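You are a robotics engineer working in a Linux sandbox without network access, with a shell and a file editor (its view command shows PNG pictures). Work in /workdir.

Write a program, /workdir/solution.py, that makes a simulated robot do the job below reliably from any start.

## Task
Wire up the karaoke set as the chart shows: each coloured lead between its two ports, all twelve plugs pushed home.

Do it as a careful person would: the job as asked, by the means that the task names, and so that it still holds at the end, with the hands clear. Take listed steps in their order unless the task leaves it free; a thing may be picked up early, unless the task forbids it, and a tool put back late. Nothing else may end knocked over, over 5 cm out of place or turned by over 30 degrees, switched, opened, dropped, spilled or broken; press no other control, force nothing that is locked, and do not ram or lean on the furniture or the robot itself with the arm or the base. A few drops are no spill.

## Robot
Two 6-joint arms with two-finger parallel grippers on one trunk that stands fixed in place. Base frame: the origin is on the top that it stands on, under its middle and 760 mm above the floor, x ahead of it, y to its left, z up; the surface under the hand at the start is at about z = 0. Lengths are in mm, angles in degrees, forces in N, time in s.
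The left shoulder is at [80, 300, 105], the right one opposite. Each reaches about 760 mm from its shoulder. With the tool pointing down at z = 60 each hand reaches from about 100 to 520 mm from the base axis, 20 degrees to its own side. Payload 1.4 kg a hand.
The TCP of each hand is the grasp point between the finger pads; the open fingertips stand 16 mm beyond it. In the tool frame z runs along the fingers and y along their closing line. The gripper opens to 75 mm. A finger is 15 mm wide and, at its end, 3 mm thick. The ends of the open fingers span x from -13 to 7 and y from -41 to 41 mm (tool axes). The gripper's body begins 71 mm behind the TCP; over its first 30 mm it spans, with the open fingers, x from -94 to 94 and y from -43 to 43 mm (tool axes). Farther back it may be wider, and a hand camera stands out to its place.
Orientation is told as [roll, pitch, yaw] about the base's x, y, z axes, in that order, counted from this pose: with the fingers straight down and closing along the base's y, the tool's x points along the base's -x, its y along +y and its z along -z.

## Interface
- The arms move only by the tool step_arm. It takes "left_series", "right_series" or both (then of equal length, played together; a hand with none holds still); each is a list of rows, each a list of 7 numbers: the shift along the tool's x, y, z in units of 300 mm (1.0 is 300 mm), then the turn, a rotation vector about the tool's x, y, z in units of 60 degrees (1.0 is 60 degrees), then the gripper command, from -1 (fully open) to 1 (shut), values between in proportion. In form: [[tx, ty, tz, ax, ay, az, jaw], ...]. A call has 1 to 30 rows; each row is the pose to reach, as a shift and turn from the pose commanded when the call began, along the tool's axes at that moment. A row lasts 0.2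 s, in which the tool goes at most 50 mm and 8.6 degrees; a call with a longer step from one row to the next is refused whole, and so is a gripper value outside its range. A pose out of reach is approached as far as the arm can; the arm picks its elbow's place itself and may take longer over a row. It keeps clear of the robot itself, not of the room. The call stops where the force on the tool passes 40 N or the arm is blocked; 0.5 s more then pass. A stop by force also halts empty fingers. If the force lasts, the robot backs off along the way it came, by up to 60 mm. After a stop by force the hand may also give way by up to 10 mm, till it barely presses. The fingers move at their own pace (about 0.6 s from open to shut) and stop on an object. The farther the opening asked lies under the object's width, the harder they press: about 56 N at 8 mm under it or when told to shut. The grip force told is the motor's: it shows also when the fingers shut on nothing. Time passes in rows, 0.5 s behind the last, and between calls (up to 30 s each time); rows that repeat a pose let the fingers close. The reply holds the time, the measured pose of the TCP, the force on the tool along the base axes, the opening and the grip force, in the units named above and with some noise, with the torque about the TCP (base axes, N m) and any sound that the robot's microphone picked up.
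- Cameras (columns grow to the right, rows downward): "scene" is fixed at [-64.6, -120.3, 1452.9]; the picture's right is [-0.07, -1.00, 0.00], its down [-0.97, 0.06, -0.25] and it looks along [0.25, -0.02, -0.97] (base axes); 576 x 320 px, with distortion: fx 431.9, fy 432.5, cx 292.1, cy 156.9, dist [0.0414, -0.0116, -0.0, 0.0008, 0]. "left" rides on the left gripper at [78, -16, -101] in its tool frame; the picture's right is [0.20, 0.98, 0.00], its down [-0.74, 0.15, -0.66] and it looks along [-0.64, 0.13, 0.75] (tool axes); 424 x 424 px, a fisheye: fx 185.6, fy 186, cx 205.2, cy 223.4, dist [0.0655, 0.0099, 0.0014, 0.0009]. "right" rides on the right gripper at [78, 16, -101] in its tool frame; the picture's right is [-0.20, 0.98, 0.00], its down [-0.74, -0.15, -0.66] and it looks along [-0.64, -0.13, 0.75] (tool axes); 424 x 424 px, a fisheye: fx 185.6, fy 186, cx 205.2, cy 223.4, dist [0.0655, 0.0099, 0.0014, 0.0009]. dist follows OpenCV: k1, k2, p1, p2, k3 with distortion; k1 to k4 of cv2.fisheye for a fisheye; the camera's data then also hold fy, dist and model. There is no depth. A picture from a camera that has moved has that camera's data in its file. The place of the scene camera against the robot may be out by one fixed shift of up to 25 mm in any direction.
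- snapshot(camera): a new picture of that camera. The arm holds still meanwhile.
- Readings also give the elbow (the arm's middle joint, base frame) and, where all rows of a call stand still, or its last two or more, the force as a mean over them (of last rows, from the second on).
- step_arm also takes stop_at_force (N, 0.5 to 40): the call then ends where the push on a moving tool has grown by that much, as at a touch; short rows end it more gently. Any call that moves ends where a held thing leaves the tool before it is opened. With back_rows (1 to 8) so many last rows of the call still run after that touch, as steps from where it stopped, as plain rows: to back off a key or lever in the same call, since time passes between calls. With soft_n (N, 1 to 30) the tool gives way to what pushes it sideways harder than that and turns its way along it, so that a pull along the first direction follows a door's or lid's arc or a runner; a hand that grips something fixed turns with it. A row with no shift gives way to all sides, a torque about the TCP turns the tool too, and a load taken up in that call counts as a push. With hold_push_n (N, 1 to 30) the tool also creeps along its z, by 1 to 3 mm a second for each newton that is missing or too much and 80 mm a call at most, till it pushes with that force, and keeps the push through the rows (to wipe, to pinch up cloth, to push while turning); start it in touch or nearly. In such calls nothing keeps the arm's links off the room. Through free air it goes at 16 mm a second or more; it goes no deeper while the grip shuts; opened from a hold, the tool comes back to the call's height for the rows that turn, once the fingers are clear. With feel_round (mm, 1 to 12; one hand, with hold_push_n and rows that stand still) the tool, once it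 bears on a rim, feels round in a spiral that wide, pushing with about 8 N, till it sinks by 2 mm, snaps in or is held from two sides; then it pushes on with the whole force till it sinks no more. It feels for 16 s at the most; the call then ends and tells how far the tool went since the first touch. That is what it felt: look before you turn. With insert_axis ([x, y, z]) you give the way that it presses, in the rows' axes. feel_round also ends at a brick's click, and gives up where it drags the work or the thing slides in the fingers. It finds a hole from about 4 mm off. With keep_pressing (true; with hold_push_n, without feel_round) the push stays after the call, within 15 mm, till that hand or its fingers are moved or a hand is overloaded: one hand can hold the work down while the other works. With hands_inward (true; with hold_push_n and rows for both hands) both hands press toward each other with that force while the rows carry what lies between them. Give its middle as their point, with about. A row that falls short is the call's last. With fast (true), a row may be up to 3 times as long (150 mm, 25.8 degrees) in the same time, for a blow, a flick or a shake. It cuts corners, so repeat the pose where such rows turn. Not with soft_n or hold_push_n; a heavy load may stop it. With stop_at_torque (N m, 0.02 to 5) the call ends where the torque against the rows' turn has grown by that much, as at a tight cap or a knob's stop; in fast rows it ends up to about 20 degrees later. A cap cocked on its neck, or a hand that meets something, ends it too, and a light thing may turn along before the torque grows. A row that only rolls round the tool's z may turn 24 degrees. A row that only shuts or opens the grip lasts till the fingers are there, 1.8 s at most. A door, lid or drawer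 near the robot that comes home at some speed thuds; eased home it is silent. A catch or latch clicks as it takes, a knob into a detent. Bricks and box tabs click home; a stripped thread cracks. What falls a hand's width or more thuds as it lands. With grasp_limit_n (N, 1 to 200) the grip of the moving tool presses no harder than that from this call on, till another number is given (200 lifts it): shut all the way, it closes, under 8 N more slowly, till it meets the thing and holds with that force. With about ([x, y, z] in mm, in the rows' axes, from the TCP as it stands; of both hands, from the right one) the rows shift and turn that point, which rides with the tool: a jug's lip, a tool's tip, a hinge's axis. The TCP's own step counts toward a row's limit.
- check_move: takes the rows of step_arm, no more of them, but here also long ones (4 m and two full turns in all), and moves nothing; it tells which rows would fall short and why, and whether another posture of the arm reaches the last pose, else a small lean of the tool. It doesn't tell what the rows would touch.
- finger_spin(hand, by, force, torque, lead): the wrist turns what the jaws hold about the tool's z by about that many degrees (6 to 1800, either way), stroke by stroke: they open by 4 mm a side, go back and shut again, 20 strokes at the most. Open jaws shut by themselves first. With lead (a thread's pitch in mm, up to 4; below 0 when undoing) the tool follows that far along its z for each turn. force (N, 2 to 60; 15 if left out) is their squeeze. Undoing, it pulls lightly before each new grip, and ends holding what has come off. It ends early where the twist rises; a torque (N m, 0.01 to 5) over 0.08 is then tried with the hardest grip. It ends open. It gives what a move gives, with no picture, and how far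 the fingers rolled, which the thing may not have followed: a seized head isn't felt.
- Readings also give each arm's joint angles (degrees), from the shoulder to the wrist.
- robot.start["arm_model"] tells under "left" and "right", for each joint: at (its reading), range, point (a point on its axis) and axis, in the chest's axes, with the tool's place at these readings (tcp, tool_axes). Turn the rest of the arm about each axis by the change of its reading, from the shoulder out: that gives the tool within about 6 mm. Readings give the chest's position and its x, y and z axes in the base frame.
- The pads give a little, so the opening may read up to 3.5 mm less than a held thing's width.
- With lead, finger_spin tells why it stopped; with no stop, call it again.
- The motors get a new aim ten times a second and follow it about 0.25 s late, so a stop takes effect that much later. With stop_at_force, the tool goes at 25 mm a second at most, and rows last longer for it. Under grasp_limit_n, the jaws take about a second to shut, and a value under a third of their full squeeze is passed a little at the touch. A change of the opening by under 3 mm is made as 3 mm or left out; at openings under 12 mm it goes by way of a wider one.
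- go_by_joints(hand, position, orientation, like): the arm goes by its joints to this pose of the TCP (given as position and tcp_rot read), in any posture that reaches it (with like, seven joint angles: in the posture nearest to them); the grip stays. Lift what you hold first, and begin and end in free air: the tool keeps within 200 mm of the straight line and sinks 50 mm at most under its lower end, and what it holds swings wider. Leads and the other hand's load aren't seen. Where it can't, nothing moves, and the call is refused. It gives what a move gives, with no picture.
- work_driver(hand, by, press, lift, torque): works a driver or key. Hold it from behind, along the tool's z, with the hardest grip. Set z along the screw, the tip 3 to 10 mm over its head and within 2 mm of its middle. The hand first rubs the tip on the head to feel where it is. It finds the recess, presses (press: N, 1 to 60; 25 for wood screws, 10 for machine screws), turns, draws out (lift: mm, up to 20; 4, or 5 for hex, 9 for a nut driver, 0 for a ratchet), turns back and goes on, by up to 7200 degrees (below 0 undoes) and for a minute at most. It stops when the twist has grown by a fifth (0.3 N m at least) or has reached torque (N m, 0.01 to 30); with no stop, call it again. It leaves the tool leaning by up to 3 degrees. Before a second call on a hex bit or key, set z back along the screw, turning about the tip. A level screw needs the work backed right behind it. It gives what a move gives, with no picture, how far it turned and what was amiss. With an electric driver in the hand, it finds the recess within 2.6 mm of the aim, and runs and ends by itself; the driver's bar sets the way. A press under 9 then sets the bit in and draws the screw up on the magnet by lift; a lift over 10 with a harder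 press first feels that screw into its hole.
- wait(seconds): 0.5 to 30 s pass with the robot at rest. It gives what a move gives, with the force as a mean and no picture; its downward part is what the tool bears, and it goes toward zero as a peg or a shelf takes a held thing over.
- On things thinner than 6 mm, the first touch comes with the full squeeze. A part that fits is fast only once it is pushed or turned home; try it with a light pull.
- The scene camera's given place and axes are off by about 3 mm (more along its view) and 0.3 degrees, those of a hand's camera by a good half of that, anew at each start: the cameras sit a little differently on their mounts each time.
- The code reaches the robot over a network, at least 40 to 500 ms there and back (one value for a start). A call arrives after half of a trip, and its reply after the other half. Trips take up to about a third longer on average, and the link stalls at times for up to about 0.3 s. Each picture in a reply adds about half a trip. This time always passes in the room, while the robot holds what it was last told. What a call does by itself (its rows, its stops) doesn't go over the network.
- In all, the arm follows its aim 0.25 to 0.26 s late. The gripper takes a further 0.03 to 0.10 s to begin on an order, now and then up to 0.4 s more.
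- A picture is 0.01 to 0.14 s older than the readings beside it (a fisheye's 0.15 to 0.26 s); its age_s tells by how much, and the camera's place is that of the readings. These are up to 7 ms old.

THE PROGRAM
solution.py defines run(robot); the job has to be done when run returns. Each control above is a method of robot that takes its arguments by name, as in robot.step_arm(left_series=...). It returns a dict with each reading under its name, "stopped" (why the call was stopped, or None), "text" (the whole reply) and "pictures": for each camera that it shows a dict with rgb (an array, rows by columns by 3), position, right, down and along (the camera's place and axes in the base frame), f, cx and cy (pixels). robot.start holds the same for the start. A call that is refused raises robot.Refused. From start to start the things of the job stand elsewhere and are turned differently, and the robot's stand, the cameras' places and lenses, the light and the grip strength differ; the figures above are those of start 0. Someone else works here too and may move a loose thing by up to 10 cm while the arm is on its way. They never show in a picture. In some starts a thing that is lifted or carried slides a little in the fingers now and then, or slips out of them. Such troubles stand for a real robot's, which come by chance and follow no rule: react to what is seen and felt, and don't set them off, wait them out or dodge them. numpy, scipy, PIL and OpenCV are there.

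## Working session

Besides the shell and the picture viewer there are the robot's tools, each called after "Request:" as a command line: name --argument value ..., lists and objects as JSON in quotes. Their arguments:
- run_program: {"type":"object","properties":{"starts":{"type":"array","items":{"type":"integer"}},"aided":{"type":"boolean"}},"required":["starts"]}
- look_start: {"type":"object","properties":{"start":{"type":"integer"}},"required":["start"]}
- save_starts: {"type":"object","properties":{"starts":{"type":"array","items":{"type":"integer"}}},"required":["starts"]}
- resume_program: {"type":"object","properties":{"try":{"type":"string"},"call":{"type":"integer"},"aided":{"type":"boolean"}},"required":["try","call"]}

Start 0 reads:
clock: 0.0
left_position: [305.4, 296.7, 127.9]
left_tcp_rot: [-0.2, 0.4, -0.1]
left_wrist_force: [-0.2, -0.7, 0.7]
left_moment: [0.03, 0.0, 0.0]
left_width: 75.0
left_finger_force: 0.0
left_joint angles: [0.5, 4.1, 0.0, 99.8, 76.5, 89.8, 0.4]
left_elbow: [99.0, 300.1, 368.0]
right_position: [397.4, -296.2, 122.4]
right_tcp_rot: [0.3, 1.2, 0.0]
right_wrist_force: [-0.6, -0.8, -0.3]
right_moment: [-0.03, -0.03, 0.04]
right_width: 75.0
right_finger_force: 0.2
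right_joint angles: [0.4, 25.9, 0.0, 73.6, 81.8, 89.7, 0.4]
right_elbow: [195.1, -299.1, 343.1]
chest position: [0.0, -0.0, 104.9]
chest axes: [[1.0, 0.0, 0.0], [0.0, 1.0, 0.0], [0.0, 0.0, 1.0]]
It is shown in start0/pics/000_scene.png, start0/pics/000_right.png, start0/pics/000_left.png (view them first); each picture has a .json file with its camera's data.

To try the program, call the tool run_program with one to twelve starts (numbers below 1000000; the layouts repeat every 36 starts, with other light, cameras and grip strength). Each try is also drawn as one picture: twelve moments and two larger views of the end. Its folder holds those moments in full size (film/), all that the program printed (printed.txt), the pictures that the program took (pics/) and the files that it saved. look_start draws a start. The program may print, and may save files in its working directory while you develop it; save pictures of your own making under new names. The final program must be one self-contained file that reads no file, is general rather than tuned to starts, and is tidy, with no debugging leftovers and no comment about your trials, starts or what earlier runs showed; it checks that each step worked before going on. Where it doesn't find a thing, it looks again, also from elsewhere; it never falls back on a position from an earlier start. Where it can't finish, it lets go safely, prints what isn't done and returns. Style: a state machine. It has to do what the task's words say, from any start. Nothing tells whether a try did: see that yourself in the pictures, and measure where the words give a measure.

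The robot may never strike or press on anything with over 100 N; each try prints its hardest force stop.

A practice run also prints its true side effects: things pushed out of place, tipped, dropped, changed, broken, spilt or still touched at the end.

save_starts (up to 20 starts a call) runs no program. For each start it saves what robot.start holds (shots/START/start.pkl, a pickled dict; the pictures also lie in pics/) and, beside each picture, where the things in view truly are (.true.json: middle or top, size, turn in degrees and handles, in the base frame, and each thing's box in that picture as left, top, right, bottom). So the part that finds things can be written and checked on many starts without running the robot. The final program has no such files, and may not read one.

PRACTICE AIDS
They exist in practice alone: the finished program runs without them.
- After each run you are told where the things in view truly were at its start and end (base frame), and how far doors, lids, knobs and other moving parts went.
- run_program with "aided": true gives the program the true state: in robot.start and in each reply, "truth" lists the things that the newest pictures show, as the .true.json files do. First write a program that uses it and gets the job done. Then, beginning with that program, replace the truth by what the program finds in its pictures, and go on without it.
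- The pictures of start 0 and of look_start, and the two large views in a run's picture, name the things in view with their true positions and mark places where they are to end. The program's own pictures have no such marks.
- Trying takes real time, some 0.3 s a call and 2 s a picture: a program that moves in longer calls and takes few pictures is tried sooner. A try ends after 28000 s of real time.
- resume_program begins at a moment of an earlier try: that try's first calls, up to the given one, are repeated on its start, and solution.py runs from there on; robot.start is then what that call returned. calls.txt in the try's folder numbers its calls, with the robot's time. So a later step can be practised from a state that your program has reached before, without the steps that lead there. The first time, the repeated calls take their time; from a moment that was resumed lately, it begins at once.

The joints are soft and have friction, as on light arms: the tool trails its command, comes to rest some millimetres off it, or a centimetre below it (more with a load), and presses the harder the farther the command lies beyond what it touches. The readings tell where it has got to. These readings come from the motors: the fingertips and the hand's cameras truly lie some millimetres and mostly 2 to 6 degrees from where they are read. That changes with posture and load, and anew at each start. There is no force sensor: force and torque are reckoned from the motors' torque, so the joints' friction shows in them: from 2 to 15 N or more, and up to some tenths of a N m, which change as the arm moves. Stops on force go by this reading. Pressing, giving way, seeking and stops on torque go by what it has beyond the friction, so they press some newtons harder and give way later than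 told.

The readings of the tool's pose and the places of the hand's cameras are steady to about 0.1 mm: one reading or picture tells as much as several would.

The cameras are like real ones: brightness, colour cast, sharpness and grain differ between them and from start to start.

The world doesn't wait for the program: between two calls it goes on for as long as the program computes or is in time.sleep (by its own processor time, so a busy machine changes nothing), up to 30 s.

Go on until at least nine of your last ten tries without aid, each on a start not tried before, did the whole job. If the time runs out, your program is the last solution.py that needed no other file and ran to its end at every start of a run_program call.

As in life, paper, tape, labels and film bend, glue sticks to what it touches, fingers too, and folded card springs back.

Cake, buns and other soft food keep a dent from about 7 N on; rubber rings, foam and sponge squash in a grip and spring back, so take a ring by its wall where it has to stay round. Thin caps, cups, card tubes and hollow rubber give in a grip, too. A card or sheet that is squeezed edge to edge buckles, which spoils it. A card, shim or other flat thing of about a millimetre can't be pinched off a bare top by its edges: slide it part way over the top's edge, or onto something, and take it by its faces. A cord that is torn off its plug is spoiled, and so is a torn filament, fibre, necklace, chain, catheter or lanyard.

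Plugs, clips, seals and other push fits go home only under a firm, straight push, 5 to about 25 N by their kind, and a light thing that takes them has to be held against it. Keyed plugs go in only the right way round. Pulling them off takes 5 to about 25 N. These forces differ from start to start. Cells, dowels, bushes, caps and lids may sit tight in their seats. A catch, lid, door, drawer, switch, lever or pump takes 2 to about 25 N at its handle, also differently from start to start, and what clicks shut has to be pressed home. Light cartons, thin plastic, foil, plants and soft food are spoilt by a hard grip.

```bash
cd /workdir; ls -laR . | head -50; nproc; free -g; python3 -c "import cv2, numpy, scipy; print(cv2.__version__, numpy.__version__, scipy.__version__)"; for f in start0/pics/*.json; do echo $f; cat $f; echo; done
```

```text
.:
total 16
drwxr-xr-x  4 agent agent 4096 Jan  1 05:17 .
drwxr-xr-x 22 root  root  4096 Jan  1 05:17 ..
drwxr-xr-x  2 agent agent 4096 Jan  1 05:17 pics
drwxr-xr-x  3 agent agent 4096 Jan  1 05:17 start0

./pics:
total 8
drwxr-xr-x 2 agent agent 4096 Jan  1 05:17 .
drwxr-xr-x 4 agent agent 4096 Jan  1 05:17 ..

./start0:
total 12
drwxr-xr-x 3 agent agent 4096 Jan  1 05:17 .
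drwxr-xr-x 4 agent agent 4096 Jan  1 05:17 ..
drwxr-xr-x 2 agent agent 4096 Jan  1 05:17 pics

./start0/pics:
total 724
drwxr-xr-x 2 agent agent   4096 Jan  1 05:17 .
drwxr-xr-x 3 agent agent   4096 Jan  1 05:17 ..
-rw-r--r-- 1 agent agent    271 Jan  1  1970 000_left.json
-rw-r--r-- 1 agent agent 256795 Jan  1  1970 000_left.png
-rw-r--r-- 1 agent agent    272 Jan  1  1970 000_right.json
-rw-r--r-- 1 agent agent 204749 Jan  1  1970 000_right.png
-rw-r--r-- 1 agent agent    271 Jan  1  1970 000_scene.json
-rw-r--r-- 1 agent agent 256352 Jan  1  1970 000_scene.png
2
               total        used        free      shared  buff/cache   available
Mem:               3           0           3           0           0           3
Swap:              0           0           0
4.12.0 2.3.5 1.16.1
start0/pics/000_left.json
{"position": [228.2, 281.8, 229.9], "right": [-0.2037, 0.9791, -0.0028], "down": [0.7433, 0.1565, 0.6504], "along": [0.6371, 0.1305, -0.7596], "f": 185.6, "cx": 205.2, "cy": 223.4, "fy": 186.0, "dist": [0.0655, 0.0099, 0.0014, 0.0009], "model": "fisheye", "age_s": 0.181}
start0/pics/000_right.json
{"position": [322.1, -280.5, 225.8], "right": [0.2015, 0.9794, 0.0004], "down": [0.7528, -0.1552, 0.6397], "along": [0.6266, -0.1286, -0.7687], "f": 185.6, "cx": 205.2, "cy": 223.4, "fy": 186.0, "dist": [0.0655, 0.0099, 0.0014, 0.0009], "model": "fisheye", "age_s": 0.239}
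start0/pics/000_scene.json
{"position": [-64.6, -120.3, 1452.9], "right": [-0.0666, -0.9978, 0.0], "down": [-0.9661, 0.0645, -0.25], "along": [0.2494, -0.0166, -0.9683], "f": 431.9, "cx": 292.1, "cy": 156.9, "fy": 432.5, "dist": [0.0414, -0.0116, -0.0, 0.0008, 0], "model": "radial", "age_s": 0.07}
```

View /workdir/start0/pics/000_scene.png

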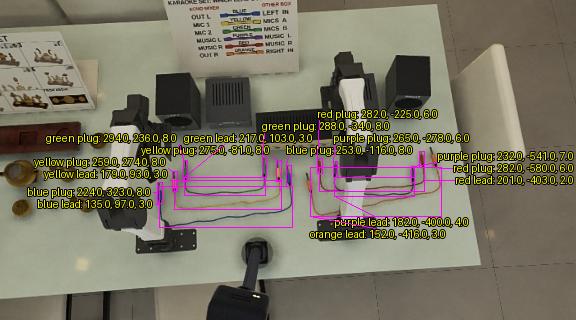

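View /workdir/start0/pics/000_right.png

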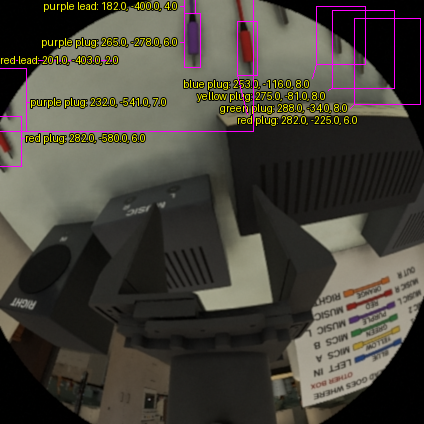

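View /workdir/start0/pics/000_left.png

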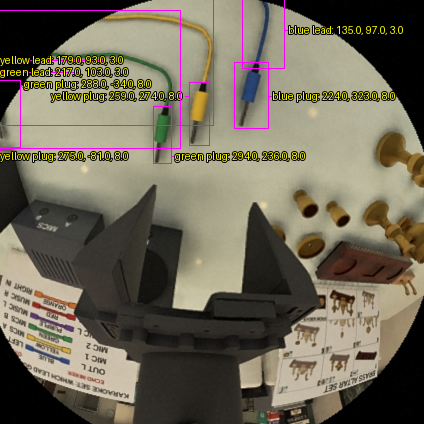

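Request:
save_starts --starts '[0,1,2,3,4,5,6,7,8,9,10,11,12,13,14,15,16,17,18,19]'

```text
shots/0: start.pkl, pics/000_scene.true.json, pics/000_right.true.json, pics/000_left.true.json
shots/1: start.pkl, pics/000_scene.true.json, pics/000_right.true.json, pics/000_left.true.json
shots/2: start.pkl, pics/000_scene.true.json, pics/000_right.true.json, pics/000_left.true.json
shots/3: start.pkl, pics/000_scene.true.json, pics/000_right.true.json, pics/000_left.true.json
shots/4: start.pkl, pics/000_scene.true.json, pics/000_right.true.json, pics/000_left.true.json
shots/5: start.pkl, pics/000_scene.true.json, pics/000_right.true.json, pics/000_left.true.json
shots/6: start.pkl, pics/000_scene.true.json, pics/000_right.true.json, pics/000_left.true.json
shots/7: start.pkl, pics/000_scene.true.json, pics/000_right.true.json, pics/000_left.true.json
shots/8: start.pkl, pics/000_scene.true.json, pics/000_right.true.json, pics/000_left.true.json
shots/9: start.pkl, pics/000_scene.true.json, pics/000_right.true.json, pics/000_left.true.json
shots/10: start.pkl, pics/000_scene.true.json, pics/000_right.true.json, pics/000_left.true.json
shots/11: start.pkl, pics/000_scene.true.json, pics/000_right.true.json, pics/000_left.true.json
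shots/12: start.pkl, pics/000_scene.true.json, pics/000_right.true.json, pics/000_left.true.json
shots/13: start.pkl, pics/000_scene.true.json, pics/000_right.true.json, pics/000_left.true.json
shots/14: start.pkl, pics/000_scene.true.json, pics/000_right.true.json, pics/000_left.true.json
shots/15: start.pkl, pics/000_scene.true.json, pics/000_right.true.json, pics/000_left.true.json
shots/16: start.pkl, pics/000_scene.true.json, pics/000_right.true.json, pics/000_left.true.json
shots/17: start.pkl, pics/000_scene.true.json, pics/000_right.true.json, pics/000_left.true.json
shots/18: start.pkl, pics/000_scene.true.json, pics/000_right.true.json, pics/000_left.true.json
shots/19: start.pkl, pics/000_scene.true.json, pics/000_right.true.json, pics/000_left.true.json
```

Request:
look_start --start 1

```text
clock: 0.0
left_position: [304.5, 297.1, 133.8]
left_tcp_rot: [-0.2, 0.7, 0.1]
left_wrist_force: [-0.3, 0.6, -0.2]
left_moment: [0.0, 0.02, 0.02]
left_width: 75.0
left_finger_force: 0.0
left_joint angles: [0.4, 4.1, 0.0, 98.5, 78.1, 89.8, 0.5]
left_elbow: [99.0, 300.0, 368.1]
right_position: [397.1, -297.0, 121.7]
right_tcp_rot: [0.2, 1.4, 0.0]
right_wrist_force: [-0.5, 0.2, -1.0]
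right_moment: [-0.02, 0.02, 0.0]
right_width: 75.0
right_finger_force: 0.1
right_joint angles: [0.4, 25.9, 0.0, 73.6, 81.8, 89.8, 0.4]
right_elbow: [195.0, -298.9, 342.0]
chest position: [0.0, -0.1, 105.1]
chest axes: [[1.0, 0.0, 0.0], [0.0, 1.0, 0.0], [0.0, 0.0, 1.0]]
pictures: runs/002_start1/pics/000_scene.png, runs/002_start1/pics/000_right.png, runs/002_start1/pics/000_left.png
```

```bash
cd /workdir; ls -R shots/0; cat shots/0/pics/*.true.json; python3 -c "
import pickle
d=pickle.load(open('shots/0/start.pkl','rb'))
for k,v in d.items():
    if k=='pictures':
        for c,p in v.items(): print(c,{a:(b if a!='rgb' else b.shape) for a,b in p.items()})
    else: print(k,repr(v))
"
```

```text
shots/0:
pics
start.pkl

shots/0/pics:
000_left.json
000_left.png
000_left.true.json
000_right.json
000_right.png
000_right.true.json
000_scene.json
000_scene.png
000_scene.true.json
{"time_s": 0.0, "things": [{"name": "blue lead", "centre": [135.0, 97.0, 3.0], "corners": [[117.0, 307.0, 2.0], [149.0, -116.0, 2.0], [219.0, -118.0, 7.0], [190.0, 321.0, 7.0]], "top_z": 7.0, "box": [242, -8, 284, 68]}, {"name": "blue plug", "centre": [253.0, -116.0, 8.0], "size": [15.0, 15.0, 72.0], "yaw": -86.0, "tilt": 90, "foot_top_z": [0.0, 15.0]}, {"name": "blue plug", "centre": [224.0, 323.0, 8.0], "size": [15.0, 15.0, 72.0], "yaw": -86.0, "tilt": 90, "foot_top_z": [0.0, 15.0], "box": [234, 62, 268, 128]}, {"name": "yellow lead", "centre": [179.0, 93.0, 3.0], "corners": [[171.0, 261.0, 2.0], [190.0, -79.0, 2.0], [241.0, -83.0, 7.0], [225.0, 272.0, 7.0]], "top_z": 7.0, "box": [-4, -10, 213, 125]}, {"name": "yellow plug", "centre": [275.0, -81.0, 8.0], "size": [15.0, 15.0, 72.0], "yaw": -88.0, "tilt": 90, "foot_top_z": [0.0, 15.0], "box": [-17, 123, -13, 130]}, {"name": "yellow plug", "centre":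 [259.0, 274.0, 8.0], "size": [15.0, 15.0, 72.0], "yaw": -88.0, "tilt": 90, "foot_top_z": [0.0, 15.0], "box": [189, 82, 209, 145]}, {"name": "green lead", "centre": [217.0, 103.0, 3.0], "corners": [[224.0, 230.0, 3.0], [218.0, -25.0, 3.0], [254.0, -33.0, 7.0], [260.0, 237.0, 7.0]], "top_z": 8.0, "box": [-21, 10, 180, 148]}, {"name": "green plug", "centre": [288.0, -34.0, 8.0], "size": [15.0, 15.0, 72.0], "yaw": -91.0, "tilt": 90, "foot_top_z": [0.0, 15.0], "box": [-20, 80, 20, 147]}, {"name": "green plug", "centre": [294.0, 236.0, 8.0], "size": [15.0, 15.0, 72.0], "yaw": -91.0, "tilt": 90, "foot_top_z": [0.0, 15.0], "box": [153, 106, 171, 163]}, {"name": "purple lead", "centre": [182.0, -400.0, 4.0], "corners": [[171.0, -527.0, 5.0], [207.0, -538.0, 7.0], [239.0, -274.0, 6.0], [198.0, -278.0, 4.0]], "top_z": 8.0}, {"name": "purple plug", "centre": [265.0, -278.0, 6.0], "size": [12.0, 12.0, 56.0], "yaw": -100.0, "tilt": 90, "foot_top_z": [-1.0, 13.0]}, {"name": "purple plug", "centre": [232.0, -541.0, 7.0], "size": [12.0, 12.0, 56.0], "yaw": -97.0, "tilt": 88, "foot_top_z": [-1.0, 14.0]}, {"name": "red lead", "centre": [201.0, -403.0, 2.0], "corners": [[201.0, -233.0, 2.0], [205.0, -574.0, 2.0], [256.0, -580.0, 6.0], [256.0, -225.0, 6.0]], "top_z": 6.0}, {"name": "red plug", "centre": [282.0, -225.0, 6.0], "size": [12.0, 12.0, 56.0], "yaw": -90.0, "tilt": 90, "foot_top_z": [0.0, 12.0]}, {"name": "red plug", "centre": [282.0, -580.0, 6.0], "size": [12.0, 12.0, 56.0], "yaw": -90.0, "tilt": 90, "foot_top_z": [0.0, 12.0]}, {"name": "orange lead", "centre": [152.0, -416.0, 3.0], "corners": [[116.0, -207.0, 2.0], [179.0, -625.0, 2.0], [253.0, -624.0, 7.0], [189.0, -189.0, 7.0]], "top_z": 7.0}]}{"time_s": 0.0, "things": [{"name": "blue lead", "centre": [135.0, 97.0, 3.0], "corners":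 [[117.0, 307.0, 2.0], [149.0, -116.0, 2.0], [219.0, -118.0, 7.0], [190.0, 321.0, 7.0]], "top_z": 7.0}, {"name": "blue plug", "centre": [253.0, -116.0, 8.0], "size": [15.0, 15.0, 72.0], "yaw": -86.0, "tilt": 90, "foot_top_z": [0.0, 15.0], "box": [316, 6, 365, 64]}, {"name": "blue plug", "centre": [224.0, 323.0, 8.0], "size": [15.0, 15.0, 72.0], "yaw": -86.0, "tilt": 90, "foot_top_z": [0.0, 15.0]}, {"name": "yellow lead", "centre": [179.0, 93.0, 3.0], "corners": [[171.0, 261.0, 2.0], [190.0, -79.0, 2.0], [241.0, -83.0, 7.0], [225.0, 272.0, 7.0]], "top_z": 7.0}, {"name": "yellow plug", "centre": [275.0, -81.0, 8.0], "size": [15.0, 15.0, 72.0], "yaw": -88.0, "tilt": 90, "foot_top_z": [0.0, 15.0], "box": [332, 10, 394, 88]}, {"name": "yellow plug", "centre": [259.0, 274.0, 8.0], "size": [15.0, 15.0, 72.0], "yaw": -88.0, "tilt": 90, "foot_top_z": [0.0, 15.0]}, {"name": "green lead", "centre": [217.0, 103.0, 3.0], "corners": [[224.0, 230.0, 3.0], [218.0, -25.0, 3.0], [254.0, -33.0, 7.0], [260.0, 237.0, 7.0]], "top_z": 8.0}, {"name": "green plug", "centre": [288.0, -34.0, 8.0], "size": [15.0, 15.0, 72.0], "yaw": -91.0, "tilt": 90, "foot_top_z": [0.0, 15.0], "box": [354, 18, 420, 104]}, {"name": "green plug", "centre": [294.0, 236.0, 8.0], "size": [15.0, 15.0, 72.0], "yaw": -91.0, "tilt": 90, "foot_top_z": [0.0, 15.0]}, {"name": "purple lead", "centre": [182.0, -400.0, 4.0], "corners": [[171.0, -527.0, 5.0], [207.0, -538.0, 7.0], [239.0, -274.0, 6.0], [198.0, -278.0, 4.0]], "top_z": 8.0, "box": [184, -10, 195, 13]}, {"name": "purple plug", "centre": [265.0, -278.0, 6.0], "size": [12.0, 12.0, 56.0], "yaw": -100.0, "tilt": 90, "foot_top_z": [-1.0, 13.0], "box": [184, 13, 200, 67]}, {"name": "purple plug", "centre": [232.0, -541.0, 7.0], "size": [12.0, 12.0, 56.0], "yaw": -97.0, "tilt":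 88, "foot_top_z": [-1.0, 14.0], "box": [-17, 68, 26, 131]}, {"name": "red lead", "centre": [201.0, -403.0, 2.0], "corners": [[201.0, -233.0, 2.0], [205.0, -574.0, 2.0], [256.0, -580.0, 6.0], [256.0, -225.0, 6.0]], "top_z": 6.0, "box": [-17, -9, 253, 131]}, {"name": "red plug", "centre": [282.0, -225.0, 6.0], "size": [12.0, 12.0, 56.0], "yaw": -90.0, "tilt": 90, "foot_top_z": [0.0, 12.0], "box": [237, 21, 257, 75]}, {"name": "red plug", "centre": [282.0, -580.0, 6.0], "size": [12.0, 12.0, 56.0], "yaw": -90.0, "tilt": 90, "foot_top_z": [0.0, 12.0], "box": [-14, 116, 21, 166]}, {"name": "orange lead", "centre": [152.0, -416.0, 3.0], "corners": [[116.0, -207.0, 2.0], [179.0, -625.0, 2.0], [253.0, -624.0, 7.0], [189.0, -189.0, 7.0]], "top_z": 7.0}]}{"time_s": 0.0, "things": [{"name": "blue lead", "centre": [135.0, 97.0, 3.0], "corners": [[117.0, 307.0, 2.0], [149.0, -116.0, 2.0], [219.0, -118.0, 7.0], [190.0, 321.0, 7.0]], "top_z": 7.0, "box": [159, 186, 292, 227]}, {"name": "blue plug", "centre": [253.0, -116.0, 8.0], "size": [15.0, 15.0, 72.0], "yaw": -86.0, "tilt": 90, "foot_top_z": [0.0, 15.0], "box": [286, 165, 291, 186]}, {"name": "blue plug", "centre": [224.0, 323.0, 8.0], "size": [15.0, 15.0, 72.0], "yaw": -86.0, "tilt": 90, "foot_top_z": [0.0, 15.0], "box": [157, 182, 162, 203]}, {"name": "yellow lead", "centre": [179.0, 93.0, 3.0], "corners": [[171.0, 261.0, 2.0], [190.0, -79.0, 2.0], [241.0, -83.0, 7.0], [225.0, 272.0, 7.0]], "top_z": 7.0, "box": [174, 180, 281, 209]}, {"name": "yellow plug", "centre": [275.0, -81.0, 8.0], "size": [15.0, 15.0, 72.0], "yaw": -88.0, "tilt": 90, "foot_top_z": [0.0, 15.0], "box": [276, 160, 281, 181]}, {"name": "yellow plug", "centre": [259.0, 274.0, 8.0], "size": [15.0, 15.0, 72.0], "yaw": -88.0, "tilt": 90, "foot_top_z": [0.0, 15.0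], "box": [172, 171, 177, 191]}, {"name": "green lead", "centre": [217.0, 103.0, 3.0], "corners": [[224.0, 230.0, 3.0], [218.0, -25.0, 3.0], [254.0, -33.0, 7.0], [260.0, 237.0, 7.0]], "top_z": 8.0, "box": [184, 177, 265, 195]}, {"name": "green plug", "centre": [288.0, -34.0, 8.0], "size": [15.0, 15.0, 72.0], "yaw": -91.0, "tilt": 90, "foot_top_z": [0.0, 15.0], "box": [262, 157, 266, 177]}, {"name": "green plug", "centre": [294.0, 236.0, 8.0], "size": [15.0, 15.0, 72.0], "yaw": -91.0, "tilt": 90, "foot_top_z": [0.0, 15.0], "box": [183, 160, 187, 181]}, {"name": "purple lead", "centre": [182.0, -400.0, 4.0], "corners": [[171.0, -527.0, 5.0], [207.0, -538.0, 7.0], [239.0, -274.0, 6.0], [198.0, -278.0, 4.0]], "top_z": 8.0, "box": [334, 177, 414, 196]}, {"name": "purple plug", "centre": [265.0, -278.0, 6.0], "size": [12.0, 12.0, 56.0], "yaw": -100.0, "tilt": 90, "foot_top_z": [-1.0, 13.0], "box": [333, 161, 337, 177]}, {"name": "purple plug", "centre": [232.0, -541.0, 7.0], "size": [12.0, 12.0, 56.0], "yaw": -97.0, "tilt": 88, "foot_top_z": [-1.0, 14.0], "box": [411, 166, 414, 182]}, {"name": "red lead", "centre": [201.0, -403.0, 2.0], "corners": [[201.0, -233.0, 2.0], [205.0, -574.0, 2.0], [256.0, -580.0, 6.0], [256.0, -225.0, 6.0]], "top_z": 6.0, "box": [319, 167, 424, 191]}, {"name": "red plug", "centre": [282.0, -225.0, 6.0], "size": [12.0, 12.0, 56.0], "yaw": -90.0, "tilt": 90, "foot_top_z": [0.0, 12.0], "box": [317, 158, 322, 173]}, {"name": "red plug", "centre": [282.0, -580.0, 6.0], "size": [12.0, 12.0, 56.0], "yaw": -90.0, "tilt": 90, "foot_top_z": [0.0, 12.0], "box": [419, 151, 424, 167]}, {"name": "orange lead", "centre": [152.0, -416.0, 3.0], "corners": [[116.0, -207.0, 2.0], [179.0, -625.0, 2.0], [253.0, -624.0, 7.0], [189.0, -189.0, 7.0]], "top_z": 7.0, "box": [310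, 167, 441, 216]}]}stopped None
text 'clock: 0.0\nleft_position: [305.4, 296.7, 127.9]\nleft_tcp_rot: [-0.2, 0.4, -0.1]\nleft_wrist_force: [-0.2, -0.7, 0.7]\nleft_moment: [0.03, 0.0, 0.0]\nleft_width: 75.0\nleft_finger_force: 0.0\nleft_joint angles: [0.5, 4.1, 0.0, 99.8, 76.5, 89.8, 0.4]\nleft_elbow: [99.0, 300.1, 368.0]\nright_position: [397.4, -296.2, 122.4]\nright_tcp_rot: [0.3, 1.2, 0.0]\nright_wrist_force: [-0.6, -0.8, -0.3]\nright_moment: [-0.03, -0.03, 0.04]\nright_width: 75.0\nright_finger_force: 0.2\nright_joint angles: [0.4, 25.9, 0.0, 73.6, 81.8, 89.7, 0.4]\nright_elbow: [195.1, -299.1, 343.1]\nchest position: [0.0, -0.0, 104.9]\nchest axes: [[1.0, 0.0, 0.0], [0.0, 1.0, 0.0], [0.0, 0.0, 1.0]]'
clock 0.0
left_position [305.4, 296.7, 127.9]
left_tcp_rot [-0.2, 0.4, -0.1]
left_wrist_force [-0.2, -0.7, 0.7]
left_moment [0.03, 0.0, 0.0]
left_width 75.0
left_finger_force 0.0
left_joint angles [0.5, 4.1, 0.0, 99.8, 76.5, 89.8, 0.4]
left_elbow [99.0, 300.1, 368.0]
right_position [397.4, -296.2, 122.4]
right_tcp_rot [0.3, 1.2, 0.0]
right_wrist_force [-0.6, -0.8, -0.3]
right_moment [-0.03, -0.03, 0.04]
right_width 75.0
right_finger_force 0.2
right_joint angles [0.4, 25.9, 0.0, 73.6, 81.8, 89.7, 0.4]
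right_elbow [195.1, -299.1, 343.1]
chest position [0.0, -0.0, 104.9]
chest axes [[1.0, 0.0, 0.0], [0.0, 1.0, 0.0], [0.0, 0.0, 1.0]]
scene {'position': array([ -64.6, -120.3, 1452.9]), 'right': array([-0.0666, -0.9978,  0.    ]), 'down': array([-0.9661,  0.0645, -0.25  ]), 'along': array([ 0.2494, -0.0166, -0.9683]), 'f': 431.9, 'cx': 292.1, 'cy': 156.9, 'fy': 432.5, 'dist': array([ 0.0414, -0.0116, -0.    ,  0.0008,  0.    ]), 'model': 'radial', 'age_s': 0.07, 'rgb': (320, 576, 3)}
right {'position': array([ 322.1, -280.5,  225.8]), 'right': array([2.015e-01, 9.794e-01, 4.000e-04]), 'down': array([ 0.7528, -0.1552,  0.6397]), 'along': array([ 0.6266, -0.1286, -0.7687]), 'f': 185.6, 'cx': 205.2, 'cy': 223.4, 'fy': 186.0, 'dist': array([0.0655, 0.0099, 0.0014, 0.0009]), 'model': 'fisheye', 'age_s': 0.239, 'rgb': (424, 424, 3)}
left {'position': array([228.2, 281.8, 229.9]), 'right': array([-0.2037,  0.9791, -0.0028]), 'down': array([0.7433, 0.1565, 0.6504]), 'along': array([ 0.6371,  0.1305, -0.7596]), 'f': 185.6, 'cx': 205.2, 'cy': 223.4, 'fy': 186.0, 'dist': array([0.0655, 0.0099, 0.0014, 0.0009]), 'model': 'fisheye', 'age_s': 0.181, 'rgb': (424, 424, 3)}
arm_model {'left': {'at': [0.47, 4.11, 0.0, 99.79, 76.54, 89.76, 0.42], 'range': [[-148.0, 173.0], [-88.0, 118.0], [0.0, 0.0], [2.0, 175.0], [-88.0, 88.0], [2.0, 178.0], [-118.0, 118.0]], 'point': [[60.0, 300.0, -40.9], [80.0, 299.8, 0.0], [80.0, 299.8, 0.0], [98.9, 299.7, 263.4], [351.1, 297.6, 262.8], [390.1, 297.3, 188.5], [350.3, 297.4, 153.5]], 'axis': [[0.0, 0.0, -1.0], [0.0083, 1.0, 0.0], [0.0, 0.0, 0.0], [0.0083, 1.0, 0.0], [0.0083, 1.0, 0.0], [0.9999, -0.0083, -0.0077], [0.0077, 0.0041, 1.0]], 'slides': [False, False, False, False, False, False, False], 'tcp': [305.3, 296.9, 22.8], 'tool_axes': [[-1.0, 0.0009,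 0.0077], [0.0008, 1.0, -0.0041], [-0.0077, -0.0041, -1.0]]}, 'right': {'at': [0.43, 25.86, 0.0, 73.6, 81.78, 89.68, 0.41], 'range': [[-148.0, 173.0], [-88.0, 118.0], [0.0, 0.0], [2.0, 175.0], [-88.0, 88.0], [2.0, 178.0], [-118.0, 118.0]], 'point': [[60.0, -300.0, -40.9], [80.0, -299.8, 0.0], [80.0, -299.8, 0.0], [195.1, -299.0, 237.6], [446.6, -297.1, 256.6], [484.5, -296.8, 181.7], [444.3, -296.9, 147.3]], 'axis': [[0.0, 0.0, 1.0], [-0.0074, 1.0, 0.0], [0.0, 0.0, 0.0], [-0.0074, 1.0, 0.0], [-0.0074, 1.0, 0.0], [-0.9997, -0.0074, 0.0215], [-0.0215, 0.0054, -0.9998]], 'slides': [False, False, False, False, False, False, False], 'tcp': [397.5, -296.3, 17.3], 'tool_axes': [[-0.9998, -0.0002, 0.0215], [-0.0001, 1.0, 0.0054], [-0.0215, 0.0054, -0.9998]]}}
```

Request:
save_starts --starts '[20,21,22,23,24,25,26,27,28,29,30,31,32,33,34,35]'

```text
shots/20: start.pkl, pics/000_scene.true.json, pics/000_right.true.json, pics/000_left.true.json
shots/21: start.pkl, pics/000_scene.true.json, pics/000_right.true.json, pics/000_left.true.json
shots/22: start.pkl, pics/000_scene.true.json, pics/000_right.true.json, pics/000_left.true.json
shots/23: start.pkl, pics/000_scene.true.json, pics/000_right.true.json, pics/000_left.true.json
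shots/24: start.pkl, pics/000_scene.true.json, pics/000_right.true.json, pics/000_left.true.json
shots/25: start.pkl, pics/000_scene.true.json, pics/000_right.true.json, pics/000_left.true.json
shots/26: start.pkl, pics/000_scene.true.json, pics/000_right.true.json, pics/000_left.true.json
shots/27: start.pkl, pics/000_scene.true.json, pics/000_right.true.json, pics/000_left.true.json
shots/28: start.pkl, pics/000_scene.true.json, pics/000_right.true.json, pics/000_left.true.json
shots/29: start.pkl, pics/000_scene.true.json, pics/000_right.true.json, pics/000_left.true.json
shots/30: start.pkl, pics/000_scene.true.json, pics/000_right.true.json, pics/000_left.true.json
shots/31: start.pkl, pics/000_scene.true.json, pics/000_right.true.json, pics/000_left.true.json
shots/32: start.pkl, pics/000_scene.true.json, pics/000_right.true.json, pics/000_left.true.json
shots/33: start.pkl, pics/000_scene.true.json, pics/000_right.true.json, pics/000_left.true.json
shots/34: start.pkl, pics/000_scene.true.json, pics/000_right.true.json, pics/000_left.true.json
shots/35: start.pkl, pics/000_scene.true.json, pics/000_right.true.json, pics/000_left.true.json
```

```bash
cd /workdir; mkdir -p v; cat > up.py <<'E'
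import sys,cv2
src,dst,s=sys.argv[1],sys.argv[2],float(sys.argv[3])
im=cv2.imread(src)
if len(sys.argv)>4:
    x0,y0,x1,y1=map(int,sys.argv[4:8]); im=im[y0:y1,x0:x1]
cv2.imwrite(dst,cv2.resize(im,None,fx=s,fy=s,interpolation=cv2.INTER_CUBIC))
E
python3 up.py shots/0/pics/000_scene.png v/a.png 3; python3 up.py shots/0/pics/000_left.png v/b.png 2.5;python3 up.py shots/0/pics/000_right.png v/c.png 2.5
```

```text
(no output)
```

View /workdir/v/a.png

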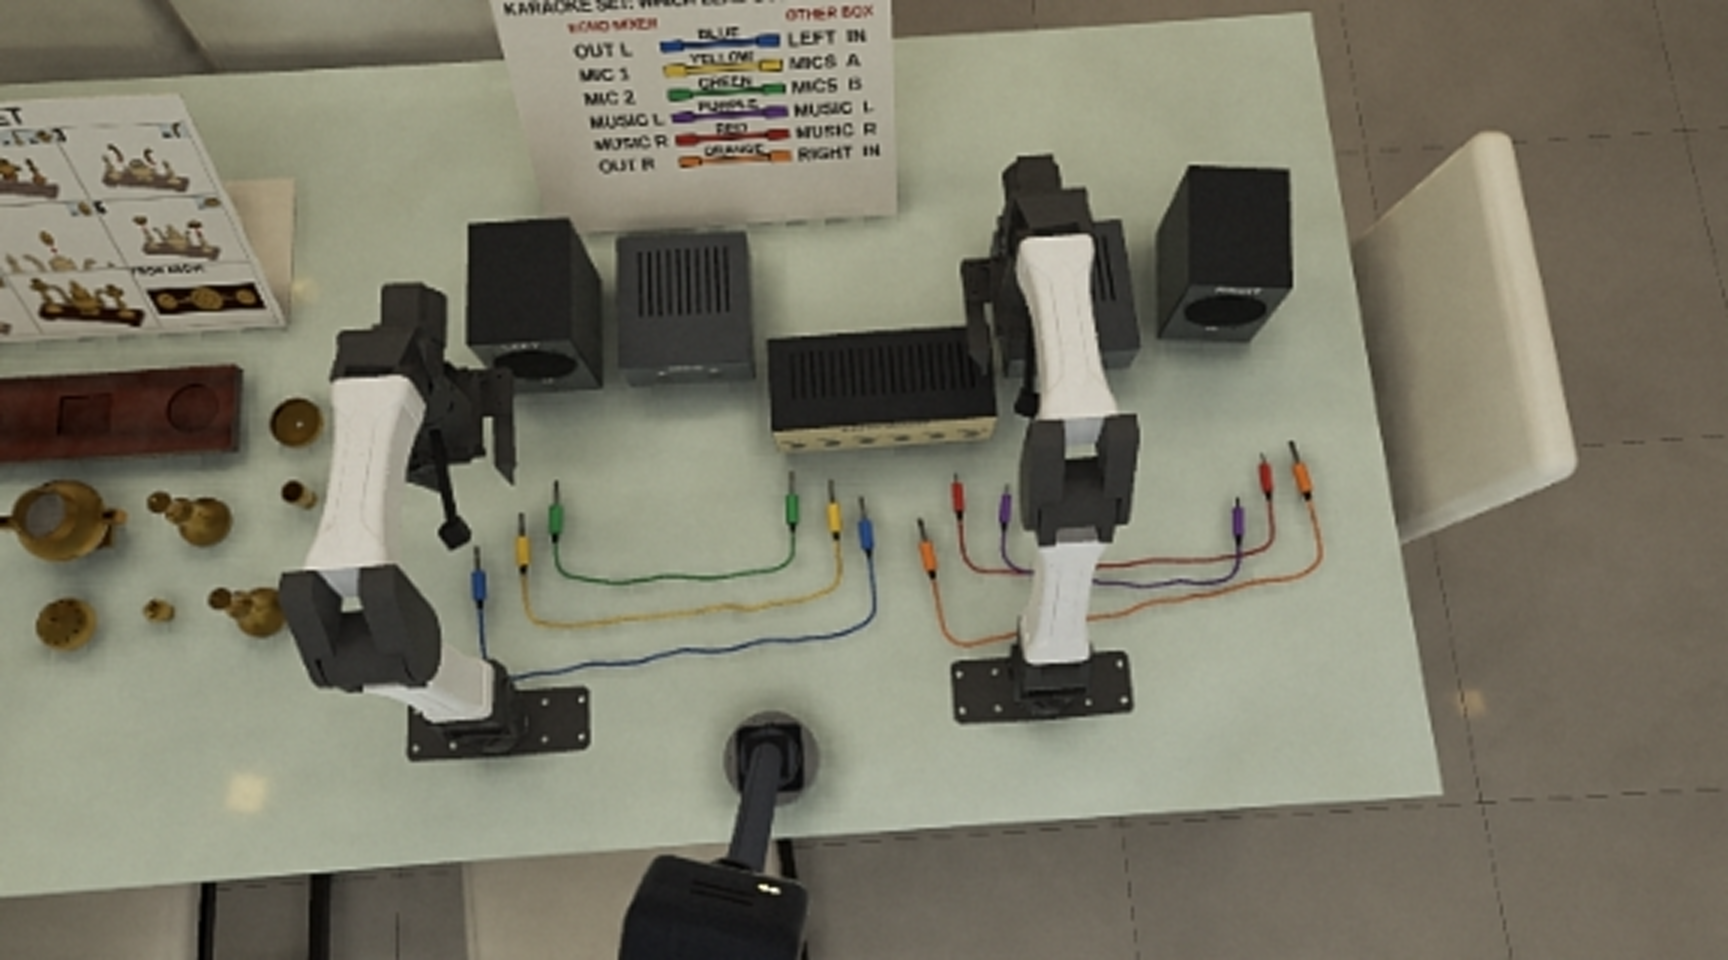

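View /workdir/v/b.png

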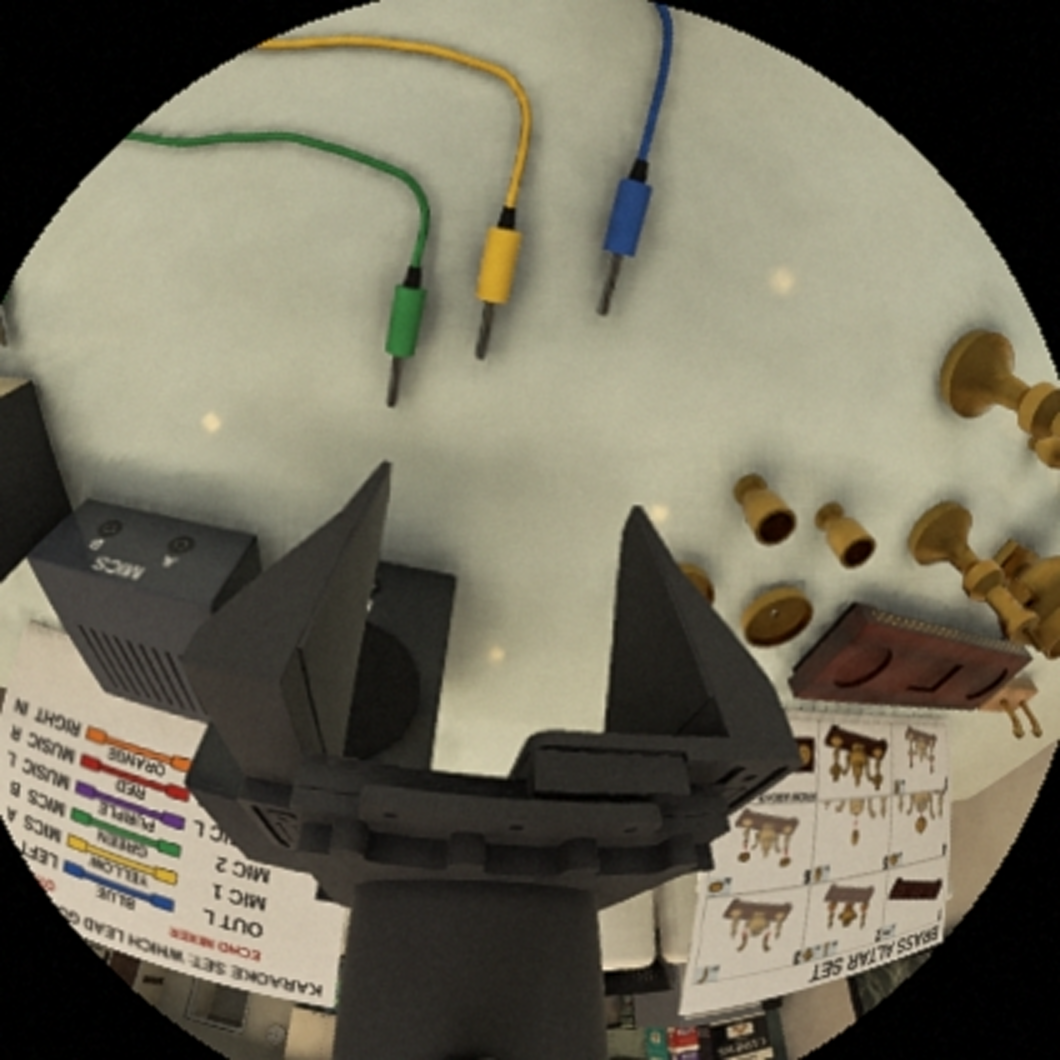

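View /workdir/v/c.png

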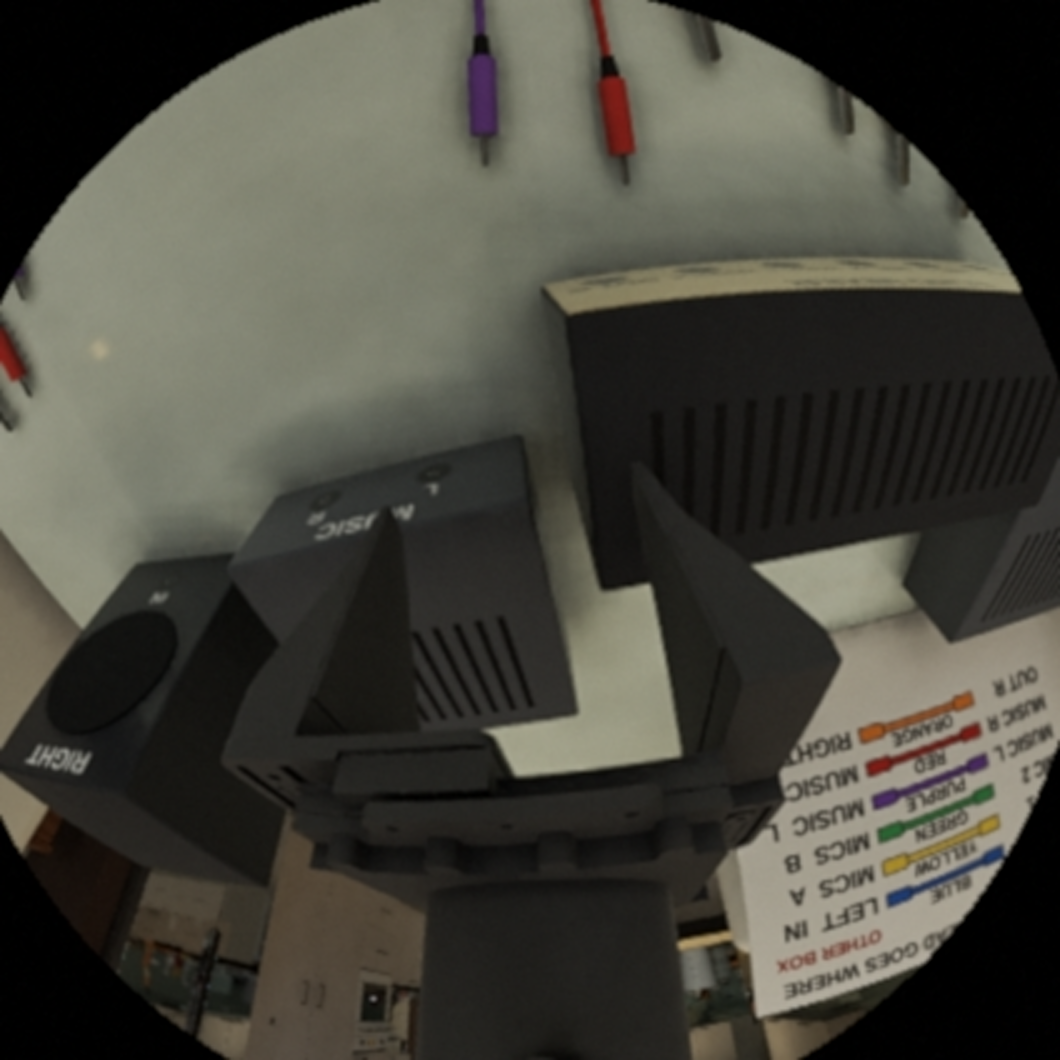

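```bash
cd /workdir; cat > mont.py <<'E'
import cv2,numpy as np,sys
def mont(ims,cols):
    h=max(i.shape[0] for i in ims);w=max(i.shape[1] for i in ims)
    rows=(len(ims)+cols-1)//cols
    out=np.zeros((h*rows,w*cols,3),np.uint8)
    for k,i in enumerate(ims):
        r,c=divmod(k,cols);out[r*h:r*h+i.shape[0],c*w:c*w+i.shape[1]]=i
    return out
if __name__=='__main__':
    for g in range(3):
        ims=[]
        for s in range(g*12,g*12+12):
            im=cv2.imread(f'shots/{s}/pics/000_scene.png')
            cv2.putText(im,str(s),(5,20),0,0.7,(0,255,255),2)
            ims.append(im)
        cv2.imwrite(f'v/m{g}.png',mont(ims,3))
E
python3 mont.py
```

```text
(no output)
```

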